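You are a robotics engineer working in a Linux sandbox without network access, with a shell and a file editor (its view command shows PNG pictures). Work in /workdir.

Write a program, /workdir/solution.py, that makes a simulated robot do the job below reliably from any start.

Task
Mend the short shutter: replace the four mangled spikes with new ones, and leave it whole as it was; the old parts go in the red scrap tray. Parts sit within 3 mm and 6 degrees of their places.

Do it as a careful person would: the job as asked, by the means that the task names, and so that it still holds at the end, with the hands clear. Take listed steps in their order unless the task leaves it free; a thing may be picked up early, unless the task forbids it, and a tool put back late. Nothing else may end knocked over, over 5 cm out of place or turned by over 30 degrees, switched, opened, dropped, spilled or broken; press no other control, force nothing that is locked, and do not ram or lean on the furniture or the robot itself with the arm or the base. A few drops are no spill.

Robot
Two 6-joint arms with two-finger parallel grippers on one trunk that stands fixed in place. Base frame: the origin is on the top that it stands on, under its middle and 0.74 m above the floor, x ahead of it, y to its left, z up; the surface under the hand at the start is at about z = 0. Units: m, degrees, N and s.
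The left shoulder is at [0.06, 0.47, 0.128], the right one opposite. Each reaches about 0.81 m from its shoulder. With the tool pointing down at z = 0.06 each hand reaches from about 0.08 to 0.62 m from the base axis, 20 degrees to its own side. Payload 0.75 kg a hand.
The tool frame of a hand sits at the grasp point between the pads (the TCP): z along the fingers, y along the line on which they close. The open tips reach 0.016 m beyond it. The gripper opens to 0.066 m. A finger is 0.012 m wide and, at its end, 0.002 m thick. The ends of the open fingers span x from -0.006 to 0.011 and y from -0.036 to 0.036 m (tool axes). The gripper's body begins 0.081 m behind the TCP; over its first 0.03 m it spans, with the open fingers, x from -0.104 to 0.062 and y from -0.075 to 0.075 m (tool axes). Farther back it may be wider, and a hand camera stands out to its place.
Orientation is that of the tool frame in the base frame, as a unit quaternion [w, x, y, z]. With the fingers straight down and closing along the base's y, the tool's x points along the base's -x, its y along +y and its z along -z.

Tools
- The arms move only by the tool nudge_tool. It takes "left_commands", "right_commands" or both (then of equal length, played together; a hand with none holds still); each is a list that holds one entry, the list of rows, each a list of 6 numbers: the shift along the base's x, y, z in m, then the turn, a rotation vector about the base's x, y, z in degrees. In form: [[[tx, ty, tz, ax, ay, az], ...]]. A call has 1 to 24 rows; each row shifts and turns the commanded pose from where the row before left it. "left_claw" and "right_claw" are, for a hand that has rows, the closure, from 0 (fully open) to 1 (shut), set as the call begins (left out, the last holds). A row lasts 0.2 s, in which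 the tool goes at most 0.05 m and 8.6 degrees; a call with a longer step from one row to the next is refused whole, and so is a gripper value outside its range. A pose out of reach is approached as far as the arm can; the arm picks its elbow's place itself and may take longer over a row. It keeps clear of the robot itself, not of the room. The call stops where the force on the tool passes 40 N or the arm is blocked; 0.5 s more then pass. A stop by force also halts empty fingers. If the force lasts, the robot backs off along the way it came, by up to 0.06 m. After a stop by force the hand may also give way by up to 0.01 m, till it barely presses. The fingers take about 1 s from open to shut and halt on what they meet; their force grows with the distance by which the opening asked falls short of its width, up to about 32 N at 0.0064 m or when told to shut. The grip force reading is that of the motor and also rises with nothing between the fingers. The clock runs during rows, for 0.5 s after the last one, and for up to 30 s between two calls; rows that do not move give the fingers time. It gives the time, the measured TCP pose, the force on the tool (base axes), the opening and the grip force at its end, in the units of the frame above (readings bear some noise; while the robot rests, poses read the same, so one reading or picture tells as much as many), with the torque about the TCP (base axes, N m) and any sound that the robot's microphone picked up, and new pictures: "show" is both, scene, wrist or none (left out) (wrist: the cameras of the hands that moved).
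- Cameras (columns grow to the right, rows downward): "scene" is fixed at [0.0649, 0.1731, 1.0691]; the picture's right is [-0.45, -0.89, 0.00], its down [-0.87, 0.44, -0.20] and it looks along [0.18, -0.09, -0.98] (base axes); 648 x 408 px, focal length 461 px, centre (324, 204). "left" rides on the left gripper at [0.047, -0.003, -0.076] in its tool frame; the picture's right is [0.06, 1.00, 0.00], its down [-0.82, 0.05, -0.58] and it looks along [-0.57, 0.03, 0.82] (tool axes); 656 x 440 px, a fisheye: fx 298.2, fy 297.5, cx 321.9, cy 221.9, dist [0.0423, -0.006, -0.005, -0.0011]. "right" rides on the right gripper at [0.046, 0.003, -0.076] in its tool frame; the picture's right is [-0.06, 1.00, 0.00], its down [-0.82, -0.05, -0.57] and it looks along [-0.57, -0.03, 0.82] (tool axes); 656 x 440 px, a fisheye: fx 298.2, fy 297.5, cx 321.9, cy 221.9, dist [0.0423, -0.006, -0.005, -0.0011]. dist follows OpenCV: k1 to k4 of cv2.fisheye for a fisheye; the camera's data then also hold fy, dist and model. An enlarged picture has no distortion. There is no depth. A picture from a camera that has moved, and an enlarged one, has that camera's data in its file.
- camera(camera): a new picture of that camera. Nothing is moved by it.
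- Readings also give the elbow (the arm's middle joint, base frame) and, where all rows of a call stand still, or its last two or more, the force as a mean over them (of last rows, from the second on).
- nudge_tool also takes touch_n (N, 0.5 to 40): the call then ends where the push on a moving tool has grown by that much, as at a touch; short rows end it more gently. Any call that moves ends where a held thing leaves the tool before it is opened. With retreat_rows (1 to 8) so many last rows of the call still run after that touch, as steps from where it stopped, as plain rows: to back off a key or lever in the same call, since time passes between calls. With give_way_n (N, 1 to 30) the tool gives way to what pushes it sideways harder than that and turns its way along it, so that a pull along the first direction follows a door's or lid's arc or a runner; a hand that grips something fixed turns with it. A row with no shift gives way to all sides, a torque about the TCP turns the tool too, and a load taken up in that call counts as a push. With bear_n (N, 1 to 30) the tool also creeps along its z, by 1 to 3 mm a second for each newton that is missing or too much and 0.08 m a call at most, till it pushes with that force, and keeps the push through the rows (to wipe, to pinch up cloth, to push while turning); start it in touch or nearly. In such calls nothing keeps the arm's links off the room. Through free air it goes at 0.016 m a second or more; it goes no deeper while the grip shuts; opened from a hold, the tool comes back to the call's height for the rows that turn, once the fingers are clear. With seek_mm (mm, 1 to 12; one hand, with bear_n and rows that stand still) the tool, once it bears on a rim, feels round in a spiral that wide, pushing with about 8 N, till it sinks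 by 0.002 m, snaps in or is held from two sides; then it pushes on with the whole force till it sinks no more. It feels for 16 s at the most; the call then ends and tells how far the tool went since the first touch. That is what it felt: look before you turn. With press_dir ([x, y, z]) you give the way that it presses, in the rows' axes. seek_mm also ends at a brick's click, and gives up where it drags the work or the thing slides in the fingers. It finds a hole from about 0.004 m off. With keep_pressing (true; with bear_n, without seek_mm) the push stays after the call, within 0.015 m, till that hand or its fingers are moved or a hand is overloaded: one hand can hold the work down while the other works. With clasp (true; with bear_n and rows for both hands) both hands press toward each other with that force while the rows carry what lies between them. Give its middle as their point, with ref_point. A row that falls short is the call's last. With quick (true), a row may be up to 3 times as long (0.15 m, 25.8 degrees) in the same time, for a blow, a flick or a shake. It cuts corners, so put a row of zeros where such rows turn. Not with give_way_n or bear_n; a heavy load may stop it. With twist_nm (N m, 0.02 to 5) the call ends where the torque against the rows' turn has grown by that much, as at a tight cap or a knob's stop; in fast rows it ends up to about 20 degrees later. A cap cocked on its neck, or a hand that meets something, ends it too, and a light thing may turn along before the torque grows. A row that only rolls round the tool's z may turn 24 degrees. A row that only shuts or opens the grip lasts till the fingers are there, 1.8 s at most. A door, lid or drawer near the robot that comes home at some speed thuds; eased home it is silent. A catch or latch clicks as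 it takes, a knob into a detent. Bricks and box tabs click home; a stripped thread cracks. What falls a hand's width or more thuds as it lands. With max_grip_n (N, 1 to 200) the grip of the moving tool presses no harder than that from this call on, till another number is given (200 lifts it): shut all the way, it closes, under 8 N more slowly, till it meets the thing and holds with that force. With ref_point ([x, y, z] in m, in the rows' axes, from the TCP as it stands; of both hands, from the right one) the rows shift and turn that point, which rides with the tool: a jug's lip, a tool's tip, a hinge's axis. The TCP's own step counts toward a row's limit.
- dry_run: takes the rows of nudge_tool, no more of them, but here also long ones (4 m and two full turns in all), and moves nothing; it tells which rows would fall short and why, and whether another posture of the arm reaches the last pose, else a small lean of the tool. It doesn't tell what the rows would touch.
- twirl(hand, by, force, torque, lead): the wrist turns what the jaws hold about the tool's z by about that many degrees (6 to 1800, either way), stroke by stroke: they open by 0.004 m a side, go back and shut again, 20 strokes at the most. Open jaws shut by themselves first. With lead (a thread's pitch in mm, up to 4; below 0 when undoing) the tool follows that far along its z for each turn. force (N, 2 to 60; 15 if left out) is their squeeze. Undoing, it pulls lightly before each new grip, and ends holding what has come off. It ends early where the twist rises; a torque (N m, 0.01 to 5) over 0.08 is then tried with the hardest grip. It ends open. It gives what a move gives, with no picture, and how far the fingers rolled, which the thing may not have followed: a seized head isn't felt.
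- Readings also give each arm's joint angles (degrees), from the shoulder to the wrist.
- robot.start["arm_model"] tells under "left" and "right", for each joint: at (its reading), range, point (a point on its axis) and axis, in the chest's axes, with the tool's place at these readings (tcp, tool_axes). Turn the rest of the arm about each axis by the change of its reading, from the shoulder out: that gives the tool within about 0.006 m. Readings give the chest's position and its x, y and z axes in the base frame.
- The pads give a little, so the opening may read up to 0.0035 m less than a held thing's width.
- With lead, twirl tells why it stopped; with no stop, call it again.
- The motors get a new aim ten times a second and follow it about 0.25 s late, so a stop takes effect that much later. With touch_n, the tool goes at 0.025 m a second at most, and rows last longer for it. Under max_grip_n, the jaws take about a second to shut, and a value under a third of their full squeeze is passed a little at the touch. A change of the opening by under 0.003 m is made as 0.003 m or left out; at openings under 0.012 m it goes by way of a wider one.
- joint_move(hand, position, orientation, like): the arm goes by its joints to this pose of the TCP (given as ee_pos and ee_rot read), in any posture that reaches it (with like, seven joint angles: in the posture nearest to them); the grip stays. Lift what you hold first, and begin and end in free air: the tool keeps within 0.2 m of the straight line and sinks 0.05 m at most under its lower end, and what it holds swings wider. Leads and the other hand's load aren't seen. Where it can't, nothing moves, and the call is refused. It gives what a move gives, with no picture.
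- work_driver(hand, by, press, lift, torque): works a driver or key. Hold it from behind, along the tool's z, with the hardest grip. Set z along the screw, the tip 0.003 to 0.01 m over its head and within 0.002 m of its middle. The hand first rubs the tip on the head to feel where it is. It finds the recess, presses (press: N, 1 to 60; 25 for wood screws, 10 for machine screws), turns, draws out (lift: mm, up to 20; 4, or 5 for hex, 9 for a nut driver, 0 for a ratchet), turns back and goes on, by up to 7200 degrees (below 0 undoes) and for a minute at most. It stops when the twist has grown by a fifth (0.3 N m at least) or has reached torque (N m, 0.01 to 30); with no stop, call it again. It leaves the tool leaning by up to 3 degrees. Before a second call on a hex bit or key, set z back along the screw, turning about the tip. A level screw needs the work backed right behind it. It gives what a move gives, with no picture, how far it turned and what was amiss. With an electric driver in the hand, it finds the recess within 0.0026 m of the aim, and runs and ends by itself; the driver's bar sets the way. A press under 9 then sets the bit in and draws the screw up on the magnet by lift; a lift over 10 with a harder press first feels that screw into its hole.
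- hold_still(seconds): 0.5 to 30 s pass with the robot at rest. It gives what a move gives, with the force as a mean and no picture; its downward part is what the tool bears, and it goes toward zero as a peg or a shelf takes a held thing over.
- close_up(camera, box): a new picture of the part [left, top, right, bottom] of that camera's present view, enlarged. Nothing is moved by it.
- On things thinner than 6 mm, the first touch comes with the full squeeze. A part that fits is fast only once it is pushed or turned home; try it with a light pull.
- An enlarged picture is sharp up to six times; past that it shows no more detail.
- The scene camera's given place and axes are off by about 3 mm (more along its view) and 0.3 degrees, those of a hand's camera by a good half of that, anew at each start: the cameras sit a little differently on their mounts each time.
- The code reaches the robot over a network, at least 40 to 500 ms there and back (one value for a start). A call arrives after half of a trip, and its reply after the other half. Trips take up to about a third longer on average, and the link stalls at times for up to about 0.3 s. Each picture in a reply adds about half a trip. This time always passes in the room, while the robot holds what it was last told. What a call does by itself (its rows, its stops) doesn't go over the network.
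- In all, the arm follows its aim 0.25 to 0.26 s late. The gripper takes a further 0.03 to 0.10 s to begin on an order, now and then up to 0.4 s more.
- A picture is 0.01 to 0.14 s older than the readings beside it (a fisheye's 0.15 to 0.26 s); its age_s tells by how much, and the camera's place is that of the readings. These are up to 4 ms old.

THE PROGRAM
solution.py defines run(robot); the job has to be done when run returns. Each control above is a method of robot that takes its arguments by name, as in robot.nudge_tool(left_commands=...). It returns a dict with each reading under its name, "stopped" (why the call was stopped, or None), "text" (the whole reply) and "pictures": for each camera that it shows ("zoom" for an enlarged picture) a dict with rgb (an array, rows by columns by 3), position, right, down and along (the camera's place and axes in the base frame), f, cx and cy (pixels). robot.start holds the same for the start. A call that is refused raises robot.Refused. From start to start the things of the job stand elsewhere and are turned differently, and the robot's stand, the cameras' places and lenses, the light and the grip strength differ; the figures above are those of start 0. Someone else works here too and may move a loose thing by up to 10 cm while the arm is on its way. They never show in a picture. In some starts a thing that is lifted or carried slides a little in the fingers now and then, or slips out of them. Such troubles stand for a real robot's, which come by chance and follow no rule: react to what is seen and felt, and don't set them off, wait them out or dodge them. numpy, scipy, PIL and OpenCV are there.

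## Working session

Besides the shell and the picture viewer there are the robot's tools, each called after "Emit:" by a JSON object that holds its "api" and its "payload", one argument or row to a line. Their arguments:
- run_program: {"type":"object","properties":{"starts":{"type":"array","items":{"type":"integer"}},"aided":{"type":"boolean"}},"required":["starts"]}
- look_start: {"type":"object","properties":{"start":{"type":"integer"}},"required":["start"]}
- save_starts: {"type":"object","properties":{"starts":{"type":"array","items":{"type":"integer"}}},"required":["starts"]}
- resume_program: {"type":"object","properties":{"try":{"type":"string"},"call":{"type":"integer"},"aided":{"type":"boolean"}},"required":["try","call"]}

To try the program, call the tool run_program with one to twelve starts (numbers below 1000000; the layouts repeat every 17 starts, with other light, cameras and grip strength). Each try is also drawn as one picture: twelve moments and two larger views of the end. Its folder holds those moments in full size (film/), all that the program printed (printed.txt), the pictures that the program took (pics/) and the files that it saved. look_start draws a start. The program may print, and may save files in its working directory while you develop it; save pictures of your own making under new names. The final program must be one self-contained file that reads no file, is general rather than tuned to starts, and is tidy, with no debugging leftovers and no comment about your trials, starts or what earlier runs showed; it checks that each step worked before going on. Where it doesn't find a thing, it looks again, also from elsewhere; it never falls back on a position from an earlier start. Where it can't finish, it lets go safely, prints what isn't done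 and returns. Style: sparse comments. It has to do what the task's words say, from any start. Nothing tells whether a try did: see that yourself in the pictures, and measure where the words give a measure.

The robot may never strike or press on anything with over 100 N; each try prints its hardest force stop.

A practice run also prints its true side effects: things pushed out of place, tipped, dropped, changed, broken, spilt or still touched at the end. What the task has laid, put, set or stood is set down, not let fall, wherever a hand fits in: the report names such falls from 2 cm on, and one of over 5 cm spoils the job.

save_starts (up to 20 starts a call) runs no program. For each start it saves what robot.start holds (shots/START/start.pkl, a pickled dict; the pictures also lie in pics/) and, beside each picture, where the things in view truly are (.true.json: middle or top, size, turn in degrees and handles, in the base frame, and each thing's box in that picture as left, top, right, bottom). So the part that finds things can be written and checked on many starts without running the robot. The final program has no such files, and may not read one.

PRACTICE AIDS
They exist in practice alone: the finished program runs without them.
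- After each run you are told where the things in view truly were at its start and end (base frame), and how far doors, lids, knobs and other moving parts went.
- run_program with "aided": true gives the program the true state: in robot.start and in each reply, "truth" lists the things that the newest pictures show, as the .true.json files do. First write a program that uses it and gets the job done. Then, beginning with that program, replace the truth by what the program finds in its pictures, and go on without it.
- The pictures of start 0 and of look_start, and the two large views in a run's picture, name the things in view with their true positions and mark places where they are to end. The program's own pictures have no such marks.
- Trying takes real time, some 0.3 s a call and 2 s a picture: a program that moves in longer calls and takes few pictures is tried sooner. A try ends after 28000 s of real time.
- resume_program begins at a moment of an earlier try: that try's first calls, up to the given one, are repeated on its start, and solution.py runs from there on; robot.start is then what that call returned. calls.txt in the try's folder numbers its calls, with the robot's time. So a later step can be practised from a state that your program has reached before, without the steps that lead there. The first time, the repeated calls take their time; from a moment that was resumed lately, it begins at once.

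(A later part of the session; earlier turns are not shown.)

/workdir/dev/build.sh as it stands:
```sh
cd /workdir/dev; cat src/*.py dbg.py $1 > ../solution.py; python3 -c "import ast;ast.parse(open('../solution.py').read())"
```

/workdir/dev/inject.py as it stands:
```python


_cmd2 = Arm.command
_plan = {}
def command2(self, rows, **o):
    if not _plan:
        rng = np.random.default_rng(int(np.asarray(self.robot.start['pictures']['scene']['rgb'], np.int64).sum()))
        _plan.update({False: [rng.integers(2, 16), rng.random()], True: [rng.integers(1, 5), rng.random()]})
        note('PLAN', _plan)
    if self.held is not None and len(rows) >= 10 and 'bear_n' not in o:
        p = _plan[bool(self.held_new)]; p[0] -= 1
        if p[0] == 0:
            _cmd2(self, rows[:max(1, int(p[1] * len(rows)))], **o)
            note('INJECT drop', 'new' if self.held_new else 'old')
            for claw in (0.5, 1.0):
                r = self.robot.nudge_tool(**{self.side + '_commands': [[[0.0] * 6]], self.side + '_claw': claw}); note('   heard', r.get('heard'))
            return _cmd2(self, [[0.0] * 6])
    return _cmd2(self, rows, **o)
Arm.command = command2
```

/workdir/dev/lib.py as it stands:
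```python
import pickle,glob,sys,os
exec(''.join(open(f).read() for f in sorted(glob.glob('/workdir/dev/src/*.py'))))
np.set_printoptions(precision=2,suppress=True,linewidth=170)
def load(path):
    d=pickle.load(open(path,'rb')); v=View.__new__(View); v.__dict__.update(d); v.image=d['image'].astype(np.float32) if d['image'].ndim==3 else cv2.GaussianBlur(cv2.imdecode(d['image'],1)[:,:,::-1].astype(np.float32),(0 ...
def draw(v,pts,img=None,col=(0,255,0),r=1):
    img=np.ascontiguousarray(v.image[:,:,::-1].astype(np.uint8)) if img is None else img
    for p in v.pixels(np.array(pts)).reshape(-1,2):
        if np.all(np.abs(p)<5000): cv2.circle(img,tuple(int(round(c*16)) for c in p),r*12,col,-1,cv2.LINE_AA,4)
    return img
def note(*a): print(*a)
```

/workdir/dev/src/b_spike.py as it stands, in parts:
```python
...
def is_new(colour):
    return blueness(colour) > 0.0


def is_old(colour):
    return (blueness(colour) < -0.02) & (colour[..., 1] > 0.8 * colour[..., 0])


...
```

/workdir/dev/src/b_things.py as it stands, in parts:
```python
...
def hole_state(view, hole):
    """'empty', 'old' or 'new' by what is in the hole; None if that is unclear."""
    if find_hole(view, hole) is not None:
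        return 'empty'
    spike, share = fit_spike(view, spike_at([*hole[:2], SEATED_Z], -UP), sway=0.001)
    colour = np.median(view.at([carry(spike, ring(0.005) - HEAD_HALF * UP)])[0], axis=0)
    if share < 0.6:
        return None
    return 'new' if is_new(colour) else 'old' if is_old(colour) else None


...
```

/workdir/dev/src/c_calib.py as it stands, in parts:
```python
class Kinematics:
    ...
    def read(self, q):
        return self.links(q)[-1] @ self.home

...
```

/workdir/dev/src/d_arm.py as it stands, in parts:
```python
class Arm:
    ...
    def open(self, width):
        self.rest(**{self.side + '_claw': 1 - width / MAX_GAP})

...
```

```bash
cd /workdir/dev && python3 - <<'E'
def sub(f,a,b):
    s=open(f).read(); assert s.count(a)==1,(f,a,s.count(a)); open(f,'w').write(s.replace(a,b))
sub('src/b_things.py','''    if share < 0.6:
        return None
    return 'new' if is_new(colour) else 'old' if is_old(colour) else None
''','''    if is_old(colour) and share > 0.6:
        return 'old'
    return 'new' if is_new(colour) and share > 0.25 else None
''')
E
sh build.sh inject.py
```

```text
(no output)
```

Emit:
{"api": "run_program", "payload": {
  "starts": [40,41,42,45],
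  "aided": true
}}

```text
start 40: the program ran to its end; ended at 328 s after 175 calls; force stops 0; side effects: none; picture: runs/017_start40/film.png
truly, at the start (base frame, m): short shutter middle [0.348, 0.1, 0.067], turned -90.0 degrees; blue spike middle [0.23, 0.418, 0.045], turned -107.0 degrees; blue spike middle [0.277, 0.403, 0.045], turned -107.0 degrees; blue spike middle [0.327, 0.388, 0.045], turned -107.0 degrees; blue spike middle [0.379, 0.372, 0.045], turned -107.0 degrees; mangled spike middle [0.258, 0.24, 0.046], turned -90.0 degrees; mangled spike middle [0.438, 0.24, 0.046], turned -90.0 degrees; mangled spike middle [0.258, -0.04, 0.046], turned -90.0 degrees; mangled spike middle [0.438, -0.04, 0.046], turned -90.0 degrees; spike tray top [0.437, -0.243, 0.004], turned -85.0 degrees; tank cover middle [0.433, -0.425, 0.02], turned -90.0 degrees; thumb nut middle [0.288, -0.452, 0.008], turned -90.0 degrees; thumb nut middle [0.288, -0.51, 0.008], turned -90.0 degrees; thumb nut middle [0.288, -0.394, 0.008], turned -90.0 degrees; paint tank middle [0.328, -0.645, 0.071], turned -90.0 degrees; thumb nut middle [0.288, -0.336, 0.008], turned -90.0 degrees
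truly, at the end (base frame, m): short shutter middle [0.348, 0.1, 0.067], turned -90.0 degrees; blue spike middle [0.23, 0.418, 0.045], turned -108.0 degrees; blue spike middle [0.278, 0.403, 0.045], turned -108.0 degrees; blue spike middle [0.327, 0.387, 0.045], turned -108.0 degrees; blue spike middle [0.289, -0.052, 0.077], turned -1.0 degrees; mangled spike middle [0.258, 0.24, 0.046], turned -90.0 degrees; mangled spike middle [0.438, 0.24, 0.046], turned -90.0 degrees; mangled spike middle [0.438, -0.247, 0.011], turned -121.0 degrees; mangled spike middle [0.438, -0.04, 0.046], turned -90.0 degrees; spike tray top [0.438, -0.243, 0.004], turned -85.0 degrees; paint tank middle [0.328, -0.645, 0.071], turned -90.0 degrees; thumb nut middle [0.288, -0.51, 0.008], turned -90.0 degrees; thumb nut middle [0.288, -0.452, 0.008], turned -90.0 degrees; drilled block middle [0.304, 0.395, 0.02], turned -108.0 degrees; flat brown box inner wall middle [0.303, 0.546, 0.002], turned to -0.0 degrees (shut 90.0, open 0.0); flat brown box wall top middle [0.303, 0.575, 0.002], turned to -0.0 degrees (shut 90.0, open 0.0)
truly, parts that move: flat brown box inner wall turns from 90 (shut) to 0 (open) degrees: -0 at the start, -0 to -0 on the way, -0 at the end; flat brown box wall top turns from 90 (shut) to 0 (open) degrees: -0 at the start, -0 to -0 on the way, -0 at the end; flat brown box front wall turns from 90 (shut) to 0 (open) degrees: -0 at the start, -0 to -0 on the way, -0 at the end; flat brown box right front ear turns from 90 (shut) to 0 (open) degrees: -0 at the start, -0 to -0 on the way, -0 at the end; flat brown box left front ear turns from 90 (shut) to 0 (open) degrees: -0 at the start, -0 to -0 on the way, -0 at the end
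Giving up: the fingers missed the spike
Not done: the near right hole is empty.
Not done: the far right hole still holds its old spike.
Not done: the near left hole still holds its old spike.
Not done: the far left hole still holds its old spike.
Not done: only 1 of the old spikes were seen into the tray.

start 41: the program ran to its end; ended at 926 s after 544 calls; force stops 0; side effects: none; picture: runs/017_start41/film.png
truly, at the start (base frame, m): short shutter middle [0.348, 0.1, 0.067], turned -90.0 degrees; blue spike middle [0.256, 0.423, 0.045], turned -105.0 degrees; blue spike middle [0.304, 0.411, 0.045], turned -105.0 degrees; blue spike middle [0.354, 0.398, 0.045], turned -105.0 degrees; blue spike middle [0.407, 0.384, 0.045], turned -105.0 degrees; mangled spike middle [0.258, 0.24, 0.046], turned -90.0 degrees; mangled spike middle [0.438, 0.24, 0.046], turned -90.0 degrees; mangled spike middle [0.258, -0.04, 0.046], turned -90.0 degrees; mangled spike middle [0.438, -0.04, 0.046], turned -90.0 degrees; spike tray top [0.336, -0.221, 0.004], turned -90.0 degrees; tank cover middle [0.433, -0.425, 0.02], turned -90.0 degrees; thumb nut middle [0.288, -0.452, 0.008], turned -90.0 degrees; thumb nut middle [0.288, -0.51, 0.008], turned -90.0 degrees; thumb nut middle [0.288, -0.394, 0.008], turned -90.0 degrees; paint tank middle [0.328, -0.645, 0.071], turned -90.0 degrees; thumb nut middle [0.288, -0.336, 0.008], turned -90.0 degrees
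truly, at the end (base frame, m): short shutter middle [0.347, 0.1, 0.067], turned -90.0 degrees; blue spike middle [0.258, 0.24, 0.047], turned -84.0 degrees; blue spike middle [0.225, 0.326, 0.007], turned -103.0 degrees; blue spike middle [0.438, -0.04, 0.046], turned -169.0 degrees; blue spike middle [0.258, -0.04, 0.046], turned -157.0 degrees; mangled spike middle [0.335, -0.213, 0.021], turned -66.0 degrees; mangled spike middle [0.335, -0.249, 0.011], turned 93.0 degrees; mangled spike middle [0.335, -0.232, 0.011], turned -106.0 degrees; mangled spike middle [0.34, -0.206, 0.011], turned -95.0 degrees; spike tray top [0.337, -0.22, 0.004], turned -90.0 degrees; paint tank middle [0.328, -0.645, 0.071], turned -90.0 degrees; thumb nut middle [0.288, -0.51, 0.008], turned -90.0 degrees; drilled block middle [0.327, 0.403, 0.02], turned -105.0 degrees; thumb nut middle [0.288, -0.452, 0.008], turned -90.0 degrees; flat brown box inner wall middle [0.303, 0.546, 0.002], turned to -0.0 degrees (shut 90.0, open 0.0); flat brown box wall top middle [0.303, 0.575, 0.002], turned to -0.0 degrees (shut 90.0, open 0.0)
truly, parts that move: flat brown box inner wall turns from 90 (shut) to 0 (open) degrees: -0 at the start, -0 to -0 on the way, -0 at the end; flat brown box wall top turns from 90 (shut) to 0 (open) degrees: -0 at the start, -0 to -0 on the way, -0 at the end; flat brown box front wall turns from 90 (shut) to 0 (open) degrees: -0 at the start, -0 to -0 on the way, -0 at the end; flat brown box left front ear turns from 90 (shut) to 0 (open) degrees: -0 at the start, -0 to -0 on the way, -0 at the end; flat brown box right front ear turns from 90 (shut) to 0 (open) degrees: -0 at the start, -0 to -0 on the way, -0 at the end; flat brown box right side turns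 from 90 (shut) to 0 (open) degrees: -0 at the start, -0 to -0 on the way, -0 at the end; flat brown box right back ear turns from 90 (shut) to 0 (open) degrees: 0 at the start, 0 to 0 on the way, 0 at the end; flat brown box left side turns from 90 (shut) to 0 (open) degrees: -0 at the start, -0 to -0 on the way, -0 at the end
Giving up: no new spike was found
Not done: the near left hole has a spike that is not pressed home.
Not done: the far left hole is empty.

start 42: the program ran to its end; ended at 909 s after 507 calls; force stops 0; side effects: none; picture: runs/017_start42/film.png
truly, at the start (base frame, m): short shutter middle [0.348, 0.1, 0.067], turned -90.0 degrees; blue spike middle [0.373, 0.398, 0.045], turned -65.0 degrees; blue spike middle [0.418, 0.419, 0.045], turned -65.0 degrees; blue spike middle [0.465, 0.44, 0.045], turned -65.0 degrees; blue spike middle [0.515, 0.463, 0.045], turned -65.0 degrees; mangled spike middle [0.258, 0.24, 0.046], turned -90.0 degrees; mangled spike middle [0.438, 0.24, 0.046], turned -90.0 degrees; mangled spike middle [0.258, -0.04, 0.046], turned -90.0 degrees; mangled spike middle [0.438, -0.04, 0.046], turned -90.0 degrees; spike tray top [0.448, -0.245, 0.004], turned -86.0 degrees; tank cover middle [0.433, -0.425, 0.02], turned -90.0 degrees; thumb nut middle [0.288, -0.452, 0.008], turned -90.0 degrees; thumb nut middle [0.288, -0.51, 0.008], turned -90.0 degrees; thumb nut middle [0.288, -0.394, 0.008], turned -90.0 degrees; paint tank middle [0.328, -0.645, 0.071], turned -90.0 degrees; thumb nut middle [0.288, -0.336, 0.008], turned -90.0 degrees
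truly, at the end (base frame, m): short shutter middle [0.349, 0.099, 0.067], turned -90.0 degrees; blue spike middle [0.348, 0.047, 0.08], turned -2.0 degrees; blue spike middle [0.258, 0.24, 0.047], turned -90.0 degrees; blue spike middle [0.438, -0.04, 0.046], turned -125.0 degrees; blue spike middle [0.258, -0.04, 0.046], turned -113.0 degrees; mangled spike middle [0.446, -0.215, 0.011], turned 105.0 degrees; mangled spike middle [0.459, -0.24, 0.011], turned 90.0 degrees; mangled spike middle [0.449, -0.267, 0.011], turned 109.0 degrees; mangled spike middle [0.452, -0.248, 0.011], turned -96.0 degrees; spike tray top [0.45, -0.245, 0.004], turned -86.0 degrees; paint tank middle [0.328, -0.645, 0.071], turned -90.0 degrees; thumb nut middle [0.288, -0.51, 0.008], turned -90.0 degrees; thumb nut middle [0.288, -0.452, 0.008], turned -90.0 degrees; flat brown box inner wall middle [0.303, 0.546, 0.002], turned to -0.0 degrees (shut 90.0, open 0.0); thumb nut middle [0.288, -0.394, 0.008], turned -90.0 degrees; flat brown box wall top middle [0.303, 0.575, 0.002], turned to -0.0 degrees (shut 90.0, open 0.0)
truly, parts that move: flat brown box inner wall turns from 90 (shut) to 0 (open) degrees: -0 at the start, -0 to -0 on the way, -0 at the end; flat brown box wall top turns from 90 (shut) to 0 (open) degrees: -0 at the start, -0 to -0 on the way, -0 at the end; flat brown box front wall turns from 90 (shut) to 0 (open) degrees: -0 at the start, -0 to -0 on the way, -0 at the end; flat brown box left front ear turns from 90 (shut) to 0 (open) degrees: -0 at the start, -0 to -0 on the way, -0 at the end; flat brown box right front ear turns from 90 (shut) to 0 (open) degrees: -0 at the start, -0 to -0 on the way, -0 at the end; flat brown box right side turns from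 90 (shut) to 0 (open) degrees: -0 at the start, -0 to -0 on the way, -0 at the end
Giving up: the fingers missed the spike
Not done: the near left hole has a spike that is not pressed home.
Not done: the far left hole is empty.

start 45: the program ran to its end; ended at 1245 s after 654 calls; force stops 0; side effects: none; picture: runs/017_start45/film.png
truly, at the start (base frame, m): short shutter middle [0.348, 0.0, 0.067], turned -90.0 degrees; blue spike middle [0.256, 0.347, 0.045], turned -92.0 degrees; blue spike middle [0.306, 0.345, 0.045], turned -92.0 degrees; blue spike middle [0.358, 0.343, 0.045], turned -92.0 degrees; blue spike middle [0.412, 0.34, 0.045], turned -92.0 degrees; mangled spike middle [0.258, 0.14, 0.046], turned -90.0 degrees; mangled spike middle [0.438, 0.14, 0.046], turned -90.0 degrees; mangled spike middle [0.258, -0.14, 0.046], turned -90.0 degrees; mangled spike middle [0.438, -0.14, 0.046], turned -90.0 degrees; spike tray top [0.366, -0.333, 0.004], turned -93.0 degrees; leaflet middle [0.628, 0.012, 0.133], turned -88.0 degrees; drilled block middle [0.333, 0.344, 0.02], turned -92.0 degrees; red scrap tray middle [0.366, -0.333, 0.014], turned -93.0 degrees; flat brown box inner wall middle [0.303, 0.446, 0.002], turned to -0.0 degrees (shut 90.0, open 0.0); flat brown box wall top middle [0.303, 0.475, 0.002], turned to -0.0 degrees (shut 90.0, open 0.0); flat brown box front wall middle [0.303, 0.505, 0.002], turned to -0.0 degrees (shut 90.0, open 0.0)
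truly, at the end (base frame, m): short shutter middle [0.348, 0.0, 0.067], turned -90.0 degrees; blue spike middle [0.258, 0.14, 0.047], turned -120.0 degrees; blue spike middle [0.258, -0.14, 0.046], turned -87.0 degrees; blue spike middle [0.438, -0.14, 0.046], turned 147.0 degrees; blue spike middle [0.334, 0.013, 0.08], turned 178.0 degrees; mangled spike middle [0.374, -0.362, 0.011], turned 89.0 degrees; mangled spike middle [0.363, -0.352, 0.013], turned 88.0 degrees; mangled spike middle [0.364, -0.341, 0.011], turned -118.0 degrees; mangled spike middle [0.371, -0.301, 0.011], turned -98.0 degrees; spike tray top [0.366, -0.333, 0.004], turned -93.0 degrees; flat brown box front wall middle [0.3, 0.502, 0.002], turned to -0.0 degrees (shut 90.0, open 0.0); flat brown box wall top middle [0.299, 0.473, 0.002], turned to -0.0 degrees (shut 90.0, open 0.0); thumb nut middle [0.288, -0.494, 0.008], turned -90.0 degrees; flat brown box inner wall middle [0.299, 0.443, 0.002], turned to 0.0 degrees (shut 90.0, open 0.0); thumb nut middle [0.288, -0.552, 0.008], turned -90.0 degrees; thumb nut middle [0.288, -0.436, 0.008], turned -90.0 degrees
truly, parts that move: flat brown box inner wall turns from 90 (shut) to 0 (open) degrees: -0 at the start, -0 to -0 on the way, 0 at the end; flat brown box wall top turns from 90 (shut) to 0 (open) degrees: -0 at the start, -0 to -0 on the way, -0 at the end; flat brown box front wall turns from 90 (shut) to 0 (open) degrees: -0 at the start, -0 to -0 on the way, -0 at the end; flat brown box left front ear turns from 90 (shut) to 0 (open) degrees: -0 at the start, -0 to -0 on the way, -0 at the end; flat brown box right front ear turns from 90 (shut) to 0 (open) degrees: -0 at the start, -0 to -0 on the way, 0 at the end;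 flat brown box right side turns from 90 (shut) to 0 (open) degrees: 0 at the start, 0 to 0 on the way, 0 at the end; flat brown box left side turns from 90 (shut) to 0 (open) degrees: -0 at the start, -0 to -0 on the way, -0 at the end; flat brown box right back ear turns from 90 (shut) to 0 (open) degrees: 0 at the start, 0 to 0 on the way, 0 at the end
Giving up: no new spike was found
Not done: the near left hole has a spike that is not pressed home.
Not done: the far left hole is empty.
```

```bash
cd /workdir/dev && for s in 40 41 42 45; do echo "#### $s"; grep -n -E '^==|TROUBLE|INJECT|PLAN|^lying|clutter|STOP' ../runs/017_start$s/log.txt | grep -v -E '== (park|withdraw|calib|locate|lay |fetch)' | cut -c1-120 | awk '/INJECT drop new/{f=1} f' | head -34; done
```

```text
#### 40
92:INJECT drop new
96:TROUBLE insert Trouble the spike slipped out of the fingers
99:== gather 1
100:== spot 1 [ 0.28 -0.01  0.19] True 0.07
107:lying [320.29 -44.22  79.5 ] 2.00 -> [283.2  -42.52  82.5 ] -3.50
108:== spot 2 [ 0.32 -0.04  0.08] True 0.07
115:lying [365.99 -44.92  79.5 ] -6.00 -> None None
117:lying [322.49 -43.42  79.5 ] -6.00 -> [278.05 -35.73  82.5 ] -9.00
118:== pick_up 1 left True
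127:TROUBLE pick_up Trouble the fingers missed the spike
131:== gather 2
132:== spot 3 [ 0.32 -0.04  0.08] True 0.07
139:lying [330.42 -41.89  79.5 ] -6.00 -> [292.42 -39.9   82.5 ] -6.00
140:== pick_up 2 left True
149:TROUBLE pick_up Trouble the fingers missed the spike
153:== gather 3
154:== spot 4 [ 0.33 -0.04  0.08] True 0.07
161:lying [357.06 -96.52  79.5 ] -2.00 -> None None
163:lying [330.06 -99.52  79.5 ] -2.00 -> None None
165:lying [316.56 -44.02  79.5 ] 6.00 -> None None
167:lying [ 369.06 -110.02   62.5 ] -2.00 -> None None
169:lying [ 342.06 -110.02   62.5 ] 2.00 -> None None
170:== spot 5 [ 0.33 -0.04  0.08] True 0.14
177:lying [385.56 -99.52  79.5 ] -6.00 -> None None
179:lying [408.06  60.98  79.5 ] 86.00 -> None None
181:lying [408.06  23.48  79.5 ] -86.00 -> None None
183:lying [ 420.06 -155.02    6.5 ] 2.00 -> None None
185:lying [ 396.06 -153.52    6.5 ] -6.00 -> None None
187:lying [471.06 -48.52  62.5 ] 86.00 -> None None
189:lying [471.06  89.48  62.5 ] -86.00 -> None None
191:lying [ 385.56 -111.52   62.5 ] -6.00 -> None None
192:== spot 6 [ 0.46 -0.04  0.08] True 0.14
201:lying [538.    66.98   6.5 ] -86.00 -> None None
203:lying [487.   -93.52   6.5 ] -6.00 -> None None
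#### 41
306:INJECT drop new
310:TROUBLE insert Trouble the spike slipped out of the fingers
313:== gather 2
314:== spot 2 [0.29 0.33 0.19] True 0.07
321:lying [354.7  280.79  79.5 ] -34.00 -> None None
323:lying [284.2  391.79   6.5 ] -22.00 -> None None
325:lying [311.2  381.29   6.5 ] -14.00 -> None None
327:lying [260.2  399.29   6.5 ] -22.00 -> None None
329:lying [278.2  303.29  62.5 ] 2.00 -> None None
331:lying [335.2  316.79  62.5 ] -6.00 -> None None
333:lying [252.7  303.29  62.5 ] -6.00 -> None None
334:== spot 3 [0.29 0.33 0.19] True 0.14
341:lying [392.2  267.29  79.5 ] -30.00 -> None None
343:lying [297.7  387.29   6.5 ] -10.00 -> None None
345:lying [423.7  355.79   6.5 ] -6.00 -> None None
347:lying [393.7  367.79   6.5 ] -2.00 -> None None
349:lying [291.7  301.79  62.5 ] 2.00 -> None None
351:lying [422.2  303.29  62.5 ] -2.00 -> None None
353:lying [257.2  303.29  62.5 ] 2.00 -> None None
354:== spot 4 [0.45 0.33 0.19] True 0.14
361:lying [424.7  265.79  79.5 ] -90.00 -> None None
363:lying [406.7  360.29   6.5 ] -14.00 -> None None
365:lying [498.2  297.29   6.5 ] 6.00 -> None None
367:lying [415.7  303.29  62.5 ] 2.00 -> None None
369:lying [481.7  226.79  62.5 ] 86.00 -> None None
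371:lying [481.7  252.29  62.5 ] 86.00 -> None None
372:== spot 5 [0.37 0.47 0.19] True 0.14
379:lying [295.2  519.86   6.5 ] 2.00 -> None None
381:lying [332.7  519.86   6.5 ] -6.00 -> None None
382:== spot 6 [0.21 0.47 0.19] True 0.14
386:TROUBLE spot Trouble the place is out of the reach of the right arm
387:== spot 7 [0.15 0.33 0.19] True 0.14
395:lying [141.   397.79   6.5 ] 46.00 -> None None
397:lying [ 67.5  369.29   6.5 ] -2.00 -> None None
#### 42
445:INJECT drop new
449:TROUBLE insert Trouble the spike slipped out of the fingers
452:== gather 4
453:== spot 4 [0.42 0.31 0.19] True 0.07
460:lying [418.49 266.28  79.5 ] 86.00 -> None None
462:lying [448.49 363.78   6.5 ] 14.00 -> [485.36 372.98   9.5 ] -166.00
463:== spot 5 [0.45 0.36 0.01] True 0.07
470:lying [451.67 363.46   6.5 ] 14.00 -> [486.6  372.16   9.5 ] -167.50
471:== pick_up 4 left True
486:== lay_on_panel 4 left
494:== gather 5
495:== spot 6 [0.35 0.06 0.07] True 0.07
502:lying [416.37  92.82  79.5 ] 86.00 -> None None
504:lying [414.87 121.32  79.5 ] -86.00 -> None None
505:== spot 7 [0.35 0.06 0.07] True 0.14
512:lying [417.87 166.32  79.5 ] -86.00 -> None None
514:lying [416.37  80.82  79.5 ] -86.00 -> None None
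516:lying [416.37  37.32  79.5 ] -86.00 -> None None
518:lying [477.87 -67.68  62.5 ] -90.00 -> None None
520:lying [477.87 116.82  62.5 ] 86.00 -> None None
522:lying [477.87 146.82  62.5 ] -86.00 -> None None
523:== spot 8 [0.46 0.06 0.07] True 0.14
530:lying [340.   -33.18  79.5 ] -6.00 -> [287.6  -24.66  82.5 ] -11.25
531:== spot 9 [ 0.33 -0.03  0.08] True 0.07
538:lying [366.71 -90.84  79.5 ] -6.00 -> None None
540:lying [369.71 -33.84  79.5 ] -2.00 -> None None
542:lying [326.21 -33.84  79.5 ] 2.00 -> [284.13 -32.31  82.5 ] -5.50
543:== pick_up 5 left True
552:TROUBLE pick_up Trouble the fingers missed the spike
556:== gather 6
557:== spot 10 [ 0.32 -0.04  0.08] True 0.07
564:lying [390.8  -93.08  79.5 ] -6.00 -> None None
566:lying [323.3  -39.08  79.5 ] -2.00 -> None None
568:lying [362.3  -39.08  79.5 ] 2.00 -> None None
#### 45
94:INJECT drop new
98:TROUBLE insert Trouble the spike slipped out of the fingers
101:== gather 1
102:== spot 1 [0.42 0.34 0.2 ] True 0.07
109:lying [392.72 385.14   6.5 ] -6.00 -> None None
110:== spot 2 [0.42 0.34 0.2 ] True 0.14
117:lying [335.72 428.64   6.5 ] -66.00 -> [352.09 394.33   9.5 ] 116.50
118:== spot 3 [0.33 0.43 0.01] True 0.07
125:lying [334.53 429.56   6.5 ] -66.00 -> [352.12 392.51   9.5 ] 115.25
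126:== pick_up 1 left True
136:== lay_on_panel 1 left
144:== gather 2
145:== spot 4 [0.35 0.02 0.07] True 0.07
152:lying [414.64  39.5   79.5 ] 86.00 -> None None
154:lying [414.64  65.    79.5 ] -86.00 -> [419.47  10.2   82.5 ] 93.50
155:== spot 5 [0.42 0.05 0.08] True 0.07
161:== spot 6 [0.35 0.02 0.07] True 0.14
168:lying [414.64 -89.5   79.5 ] 86.00 -> None None
170:lying [414.64 -64.    79.5 ] -86.00 -> None None
172:lying [414.64  21.5   79.5 ] -86.00 -> None None
174:lying [476.14 153.5   62.5 ] -86.00 -> None None
176:lying [476.14  38.    62.5 ] 86.00 -> None None
178:lying [476.14  89.    62.5 ] -86.00 -> None None
179:== spot 7 [0.46 0.02 0.07] True 0.14
186:lying [592.   35.    6.5] -54.00 -> None None
188:lying [571.   51.5   6.5] -58.00 -> None None
190:lying [589.  102.5   6.5] 70.00 -> None None
191:== spot 8 [0.43 0.16 0.07] True 0.14
198:lying [566.64  47.56   6.5 ] -66.00 -> None None
200:lying [422.64 202.06  62.5 ] 2.00 -> None None
201:== spot 9 [0.27 0.16 0.07] True 0.14
208:lying [271.64 203.56  62.5 ] 2.00 -> None None
209:== spot 10 [0.19 0.02 0.07] True 0.14
216:lying [317.64 147.5   79.5 ] 2.00 -> None None
```

```bash
cd /workdir/dev && cat > t_spots.py <<'E'
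from lib import *
import re
def spots(pats):
    for pat in pats.split(','):
      for p in sorted(glob.glob('../runs/'+pat)):
        L=open(p+'/log.txt').read().split('\n')
        for i,l in enumerate(L):
            if l.startswith('== spot'):
                m=re.match(r'== spot (\d+) \[(.*)\] (\w+) (.*)',l)
                j=i+1
                while j<len(L) and not L[j].startswith('  look') and not L[j].startswith('TROUBLE'): j+=1
                if L[j].startswith('TROUBLE'): continue
                tr=eval(L[j-1].split('truth')[1]) if 'truth' in L[j-1] else []
                yield dict(run=p,n=int(m[1]),place=np.array(m[2].split(),float),new=m[3]=='True',half=float(m[4]),name=L[j].split()[1],truth=tr)
if __name__=='__main__':
    ims=[]
    for spec in sys.argv[1:]:
        run,n=spec.split(':'); s=[s for s in spots(run) if s['n']==int(n)][0]
        v=load(s['run']+'/'+s['name']+'.pkl'); print(spec,s['truth'])
        ims.append(np.clip(v.image[:,:,::-1]*1.2,0,255).astype(np.uint8))
    while len(ims)%2: ims.append(ims[0]*0)
    cv2.imwrite('/tmp/m.png',np.vstack([np.hstack(ims[k:k+2]) for k in range(0,len(ims),2)]))
E
python3 t_spots.py 017_start40:2 017_start41:2 017_start42:6 017_start45:4
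```

```text
017_start40:2 [('b', [0.291, -0.054, 0.077], 81, 3.0), ('m', [0.438, -0.247, 0.011], 85, -121.0)]
017_start41:2 [('b', [0.225, 0.326, 0.007], 86, -103.0), ('m', [0.335, -0.213, 0.021], 101, -66.0), ('m', [0.335, -0.234, 0.011], 85, -104.0), ('m', [0.34, -0.206, 0.011], 85, -95.0)]
017_start42:6 [('b', [0.347, 0.05, 0.08], 86, -2.0), ('b', [0.258, 0.24, 0.047], 0, -74.0), ('m', [0.446, -0.215, 0.011], 85, 105.0), ('m', [0.459, -0.24, 0.011], 85, 90.0), ('m', [0.449, -0.267, 0.011], 85, 109.0), ('m', [0.452, -0.248, 0.011], 85, -96.0)]
017_start45:4 [('b', [0.342, 0.012, 0.08], 86, -179.0), ('m', [0.363, -0.341, 0.011], 85, -118.0)]
```

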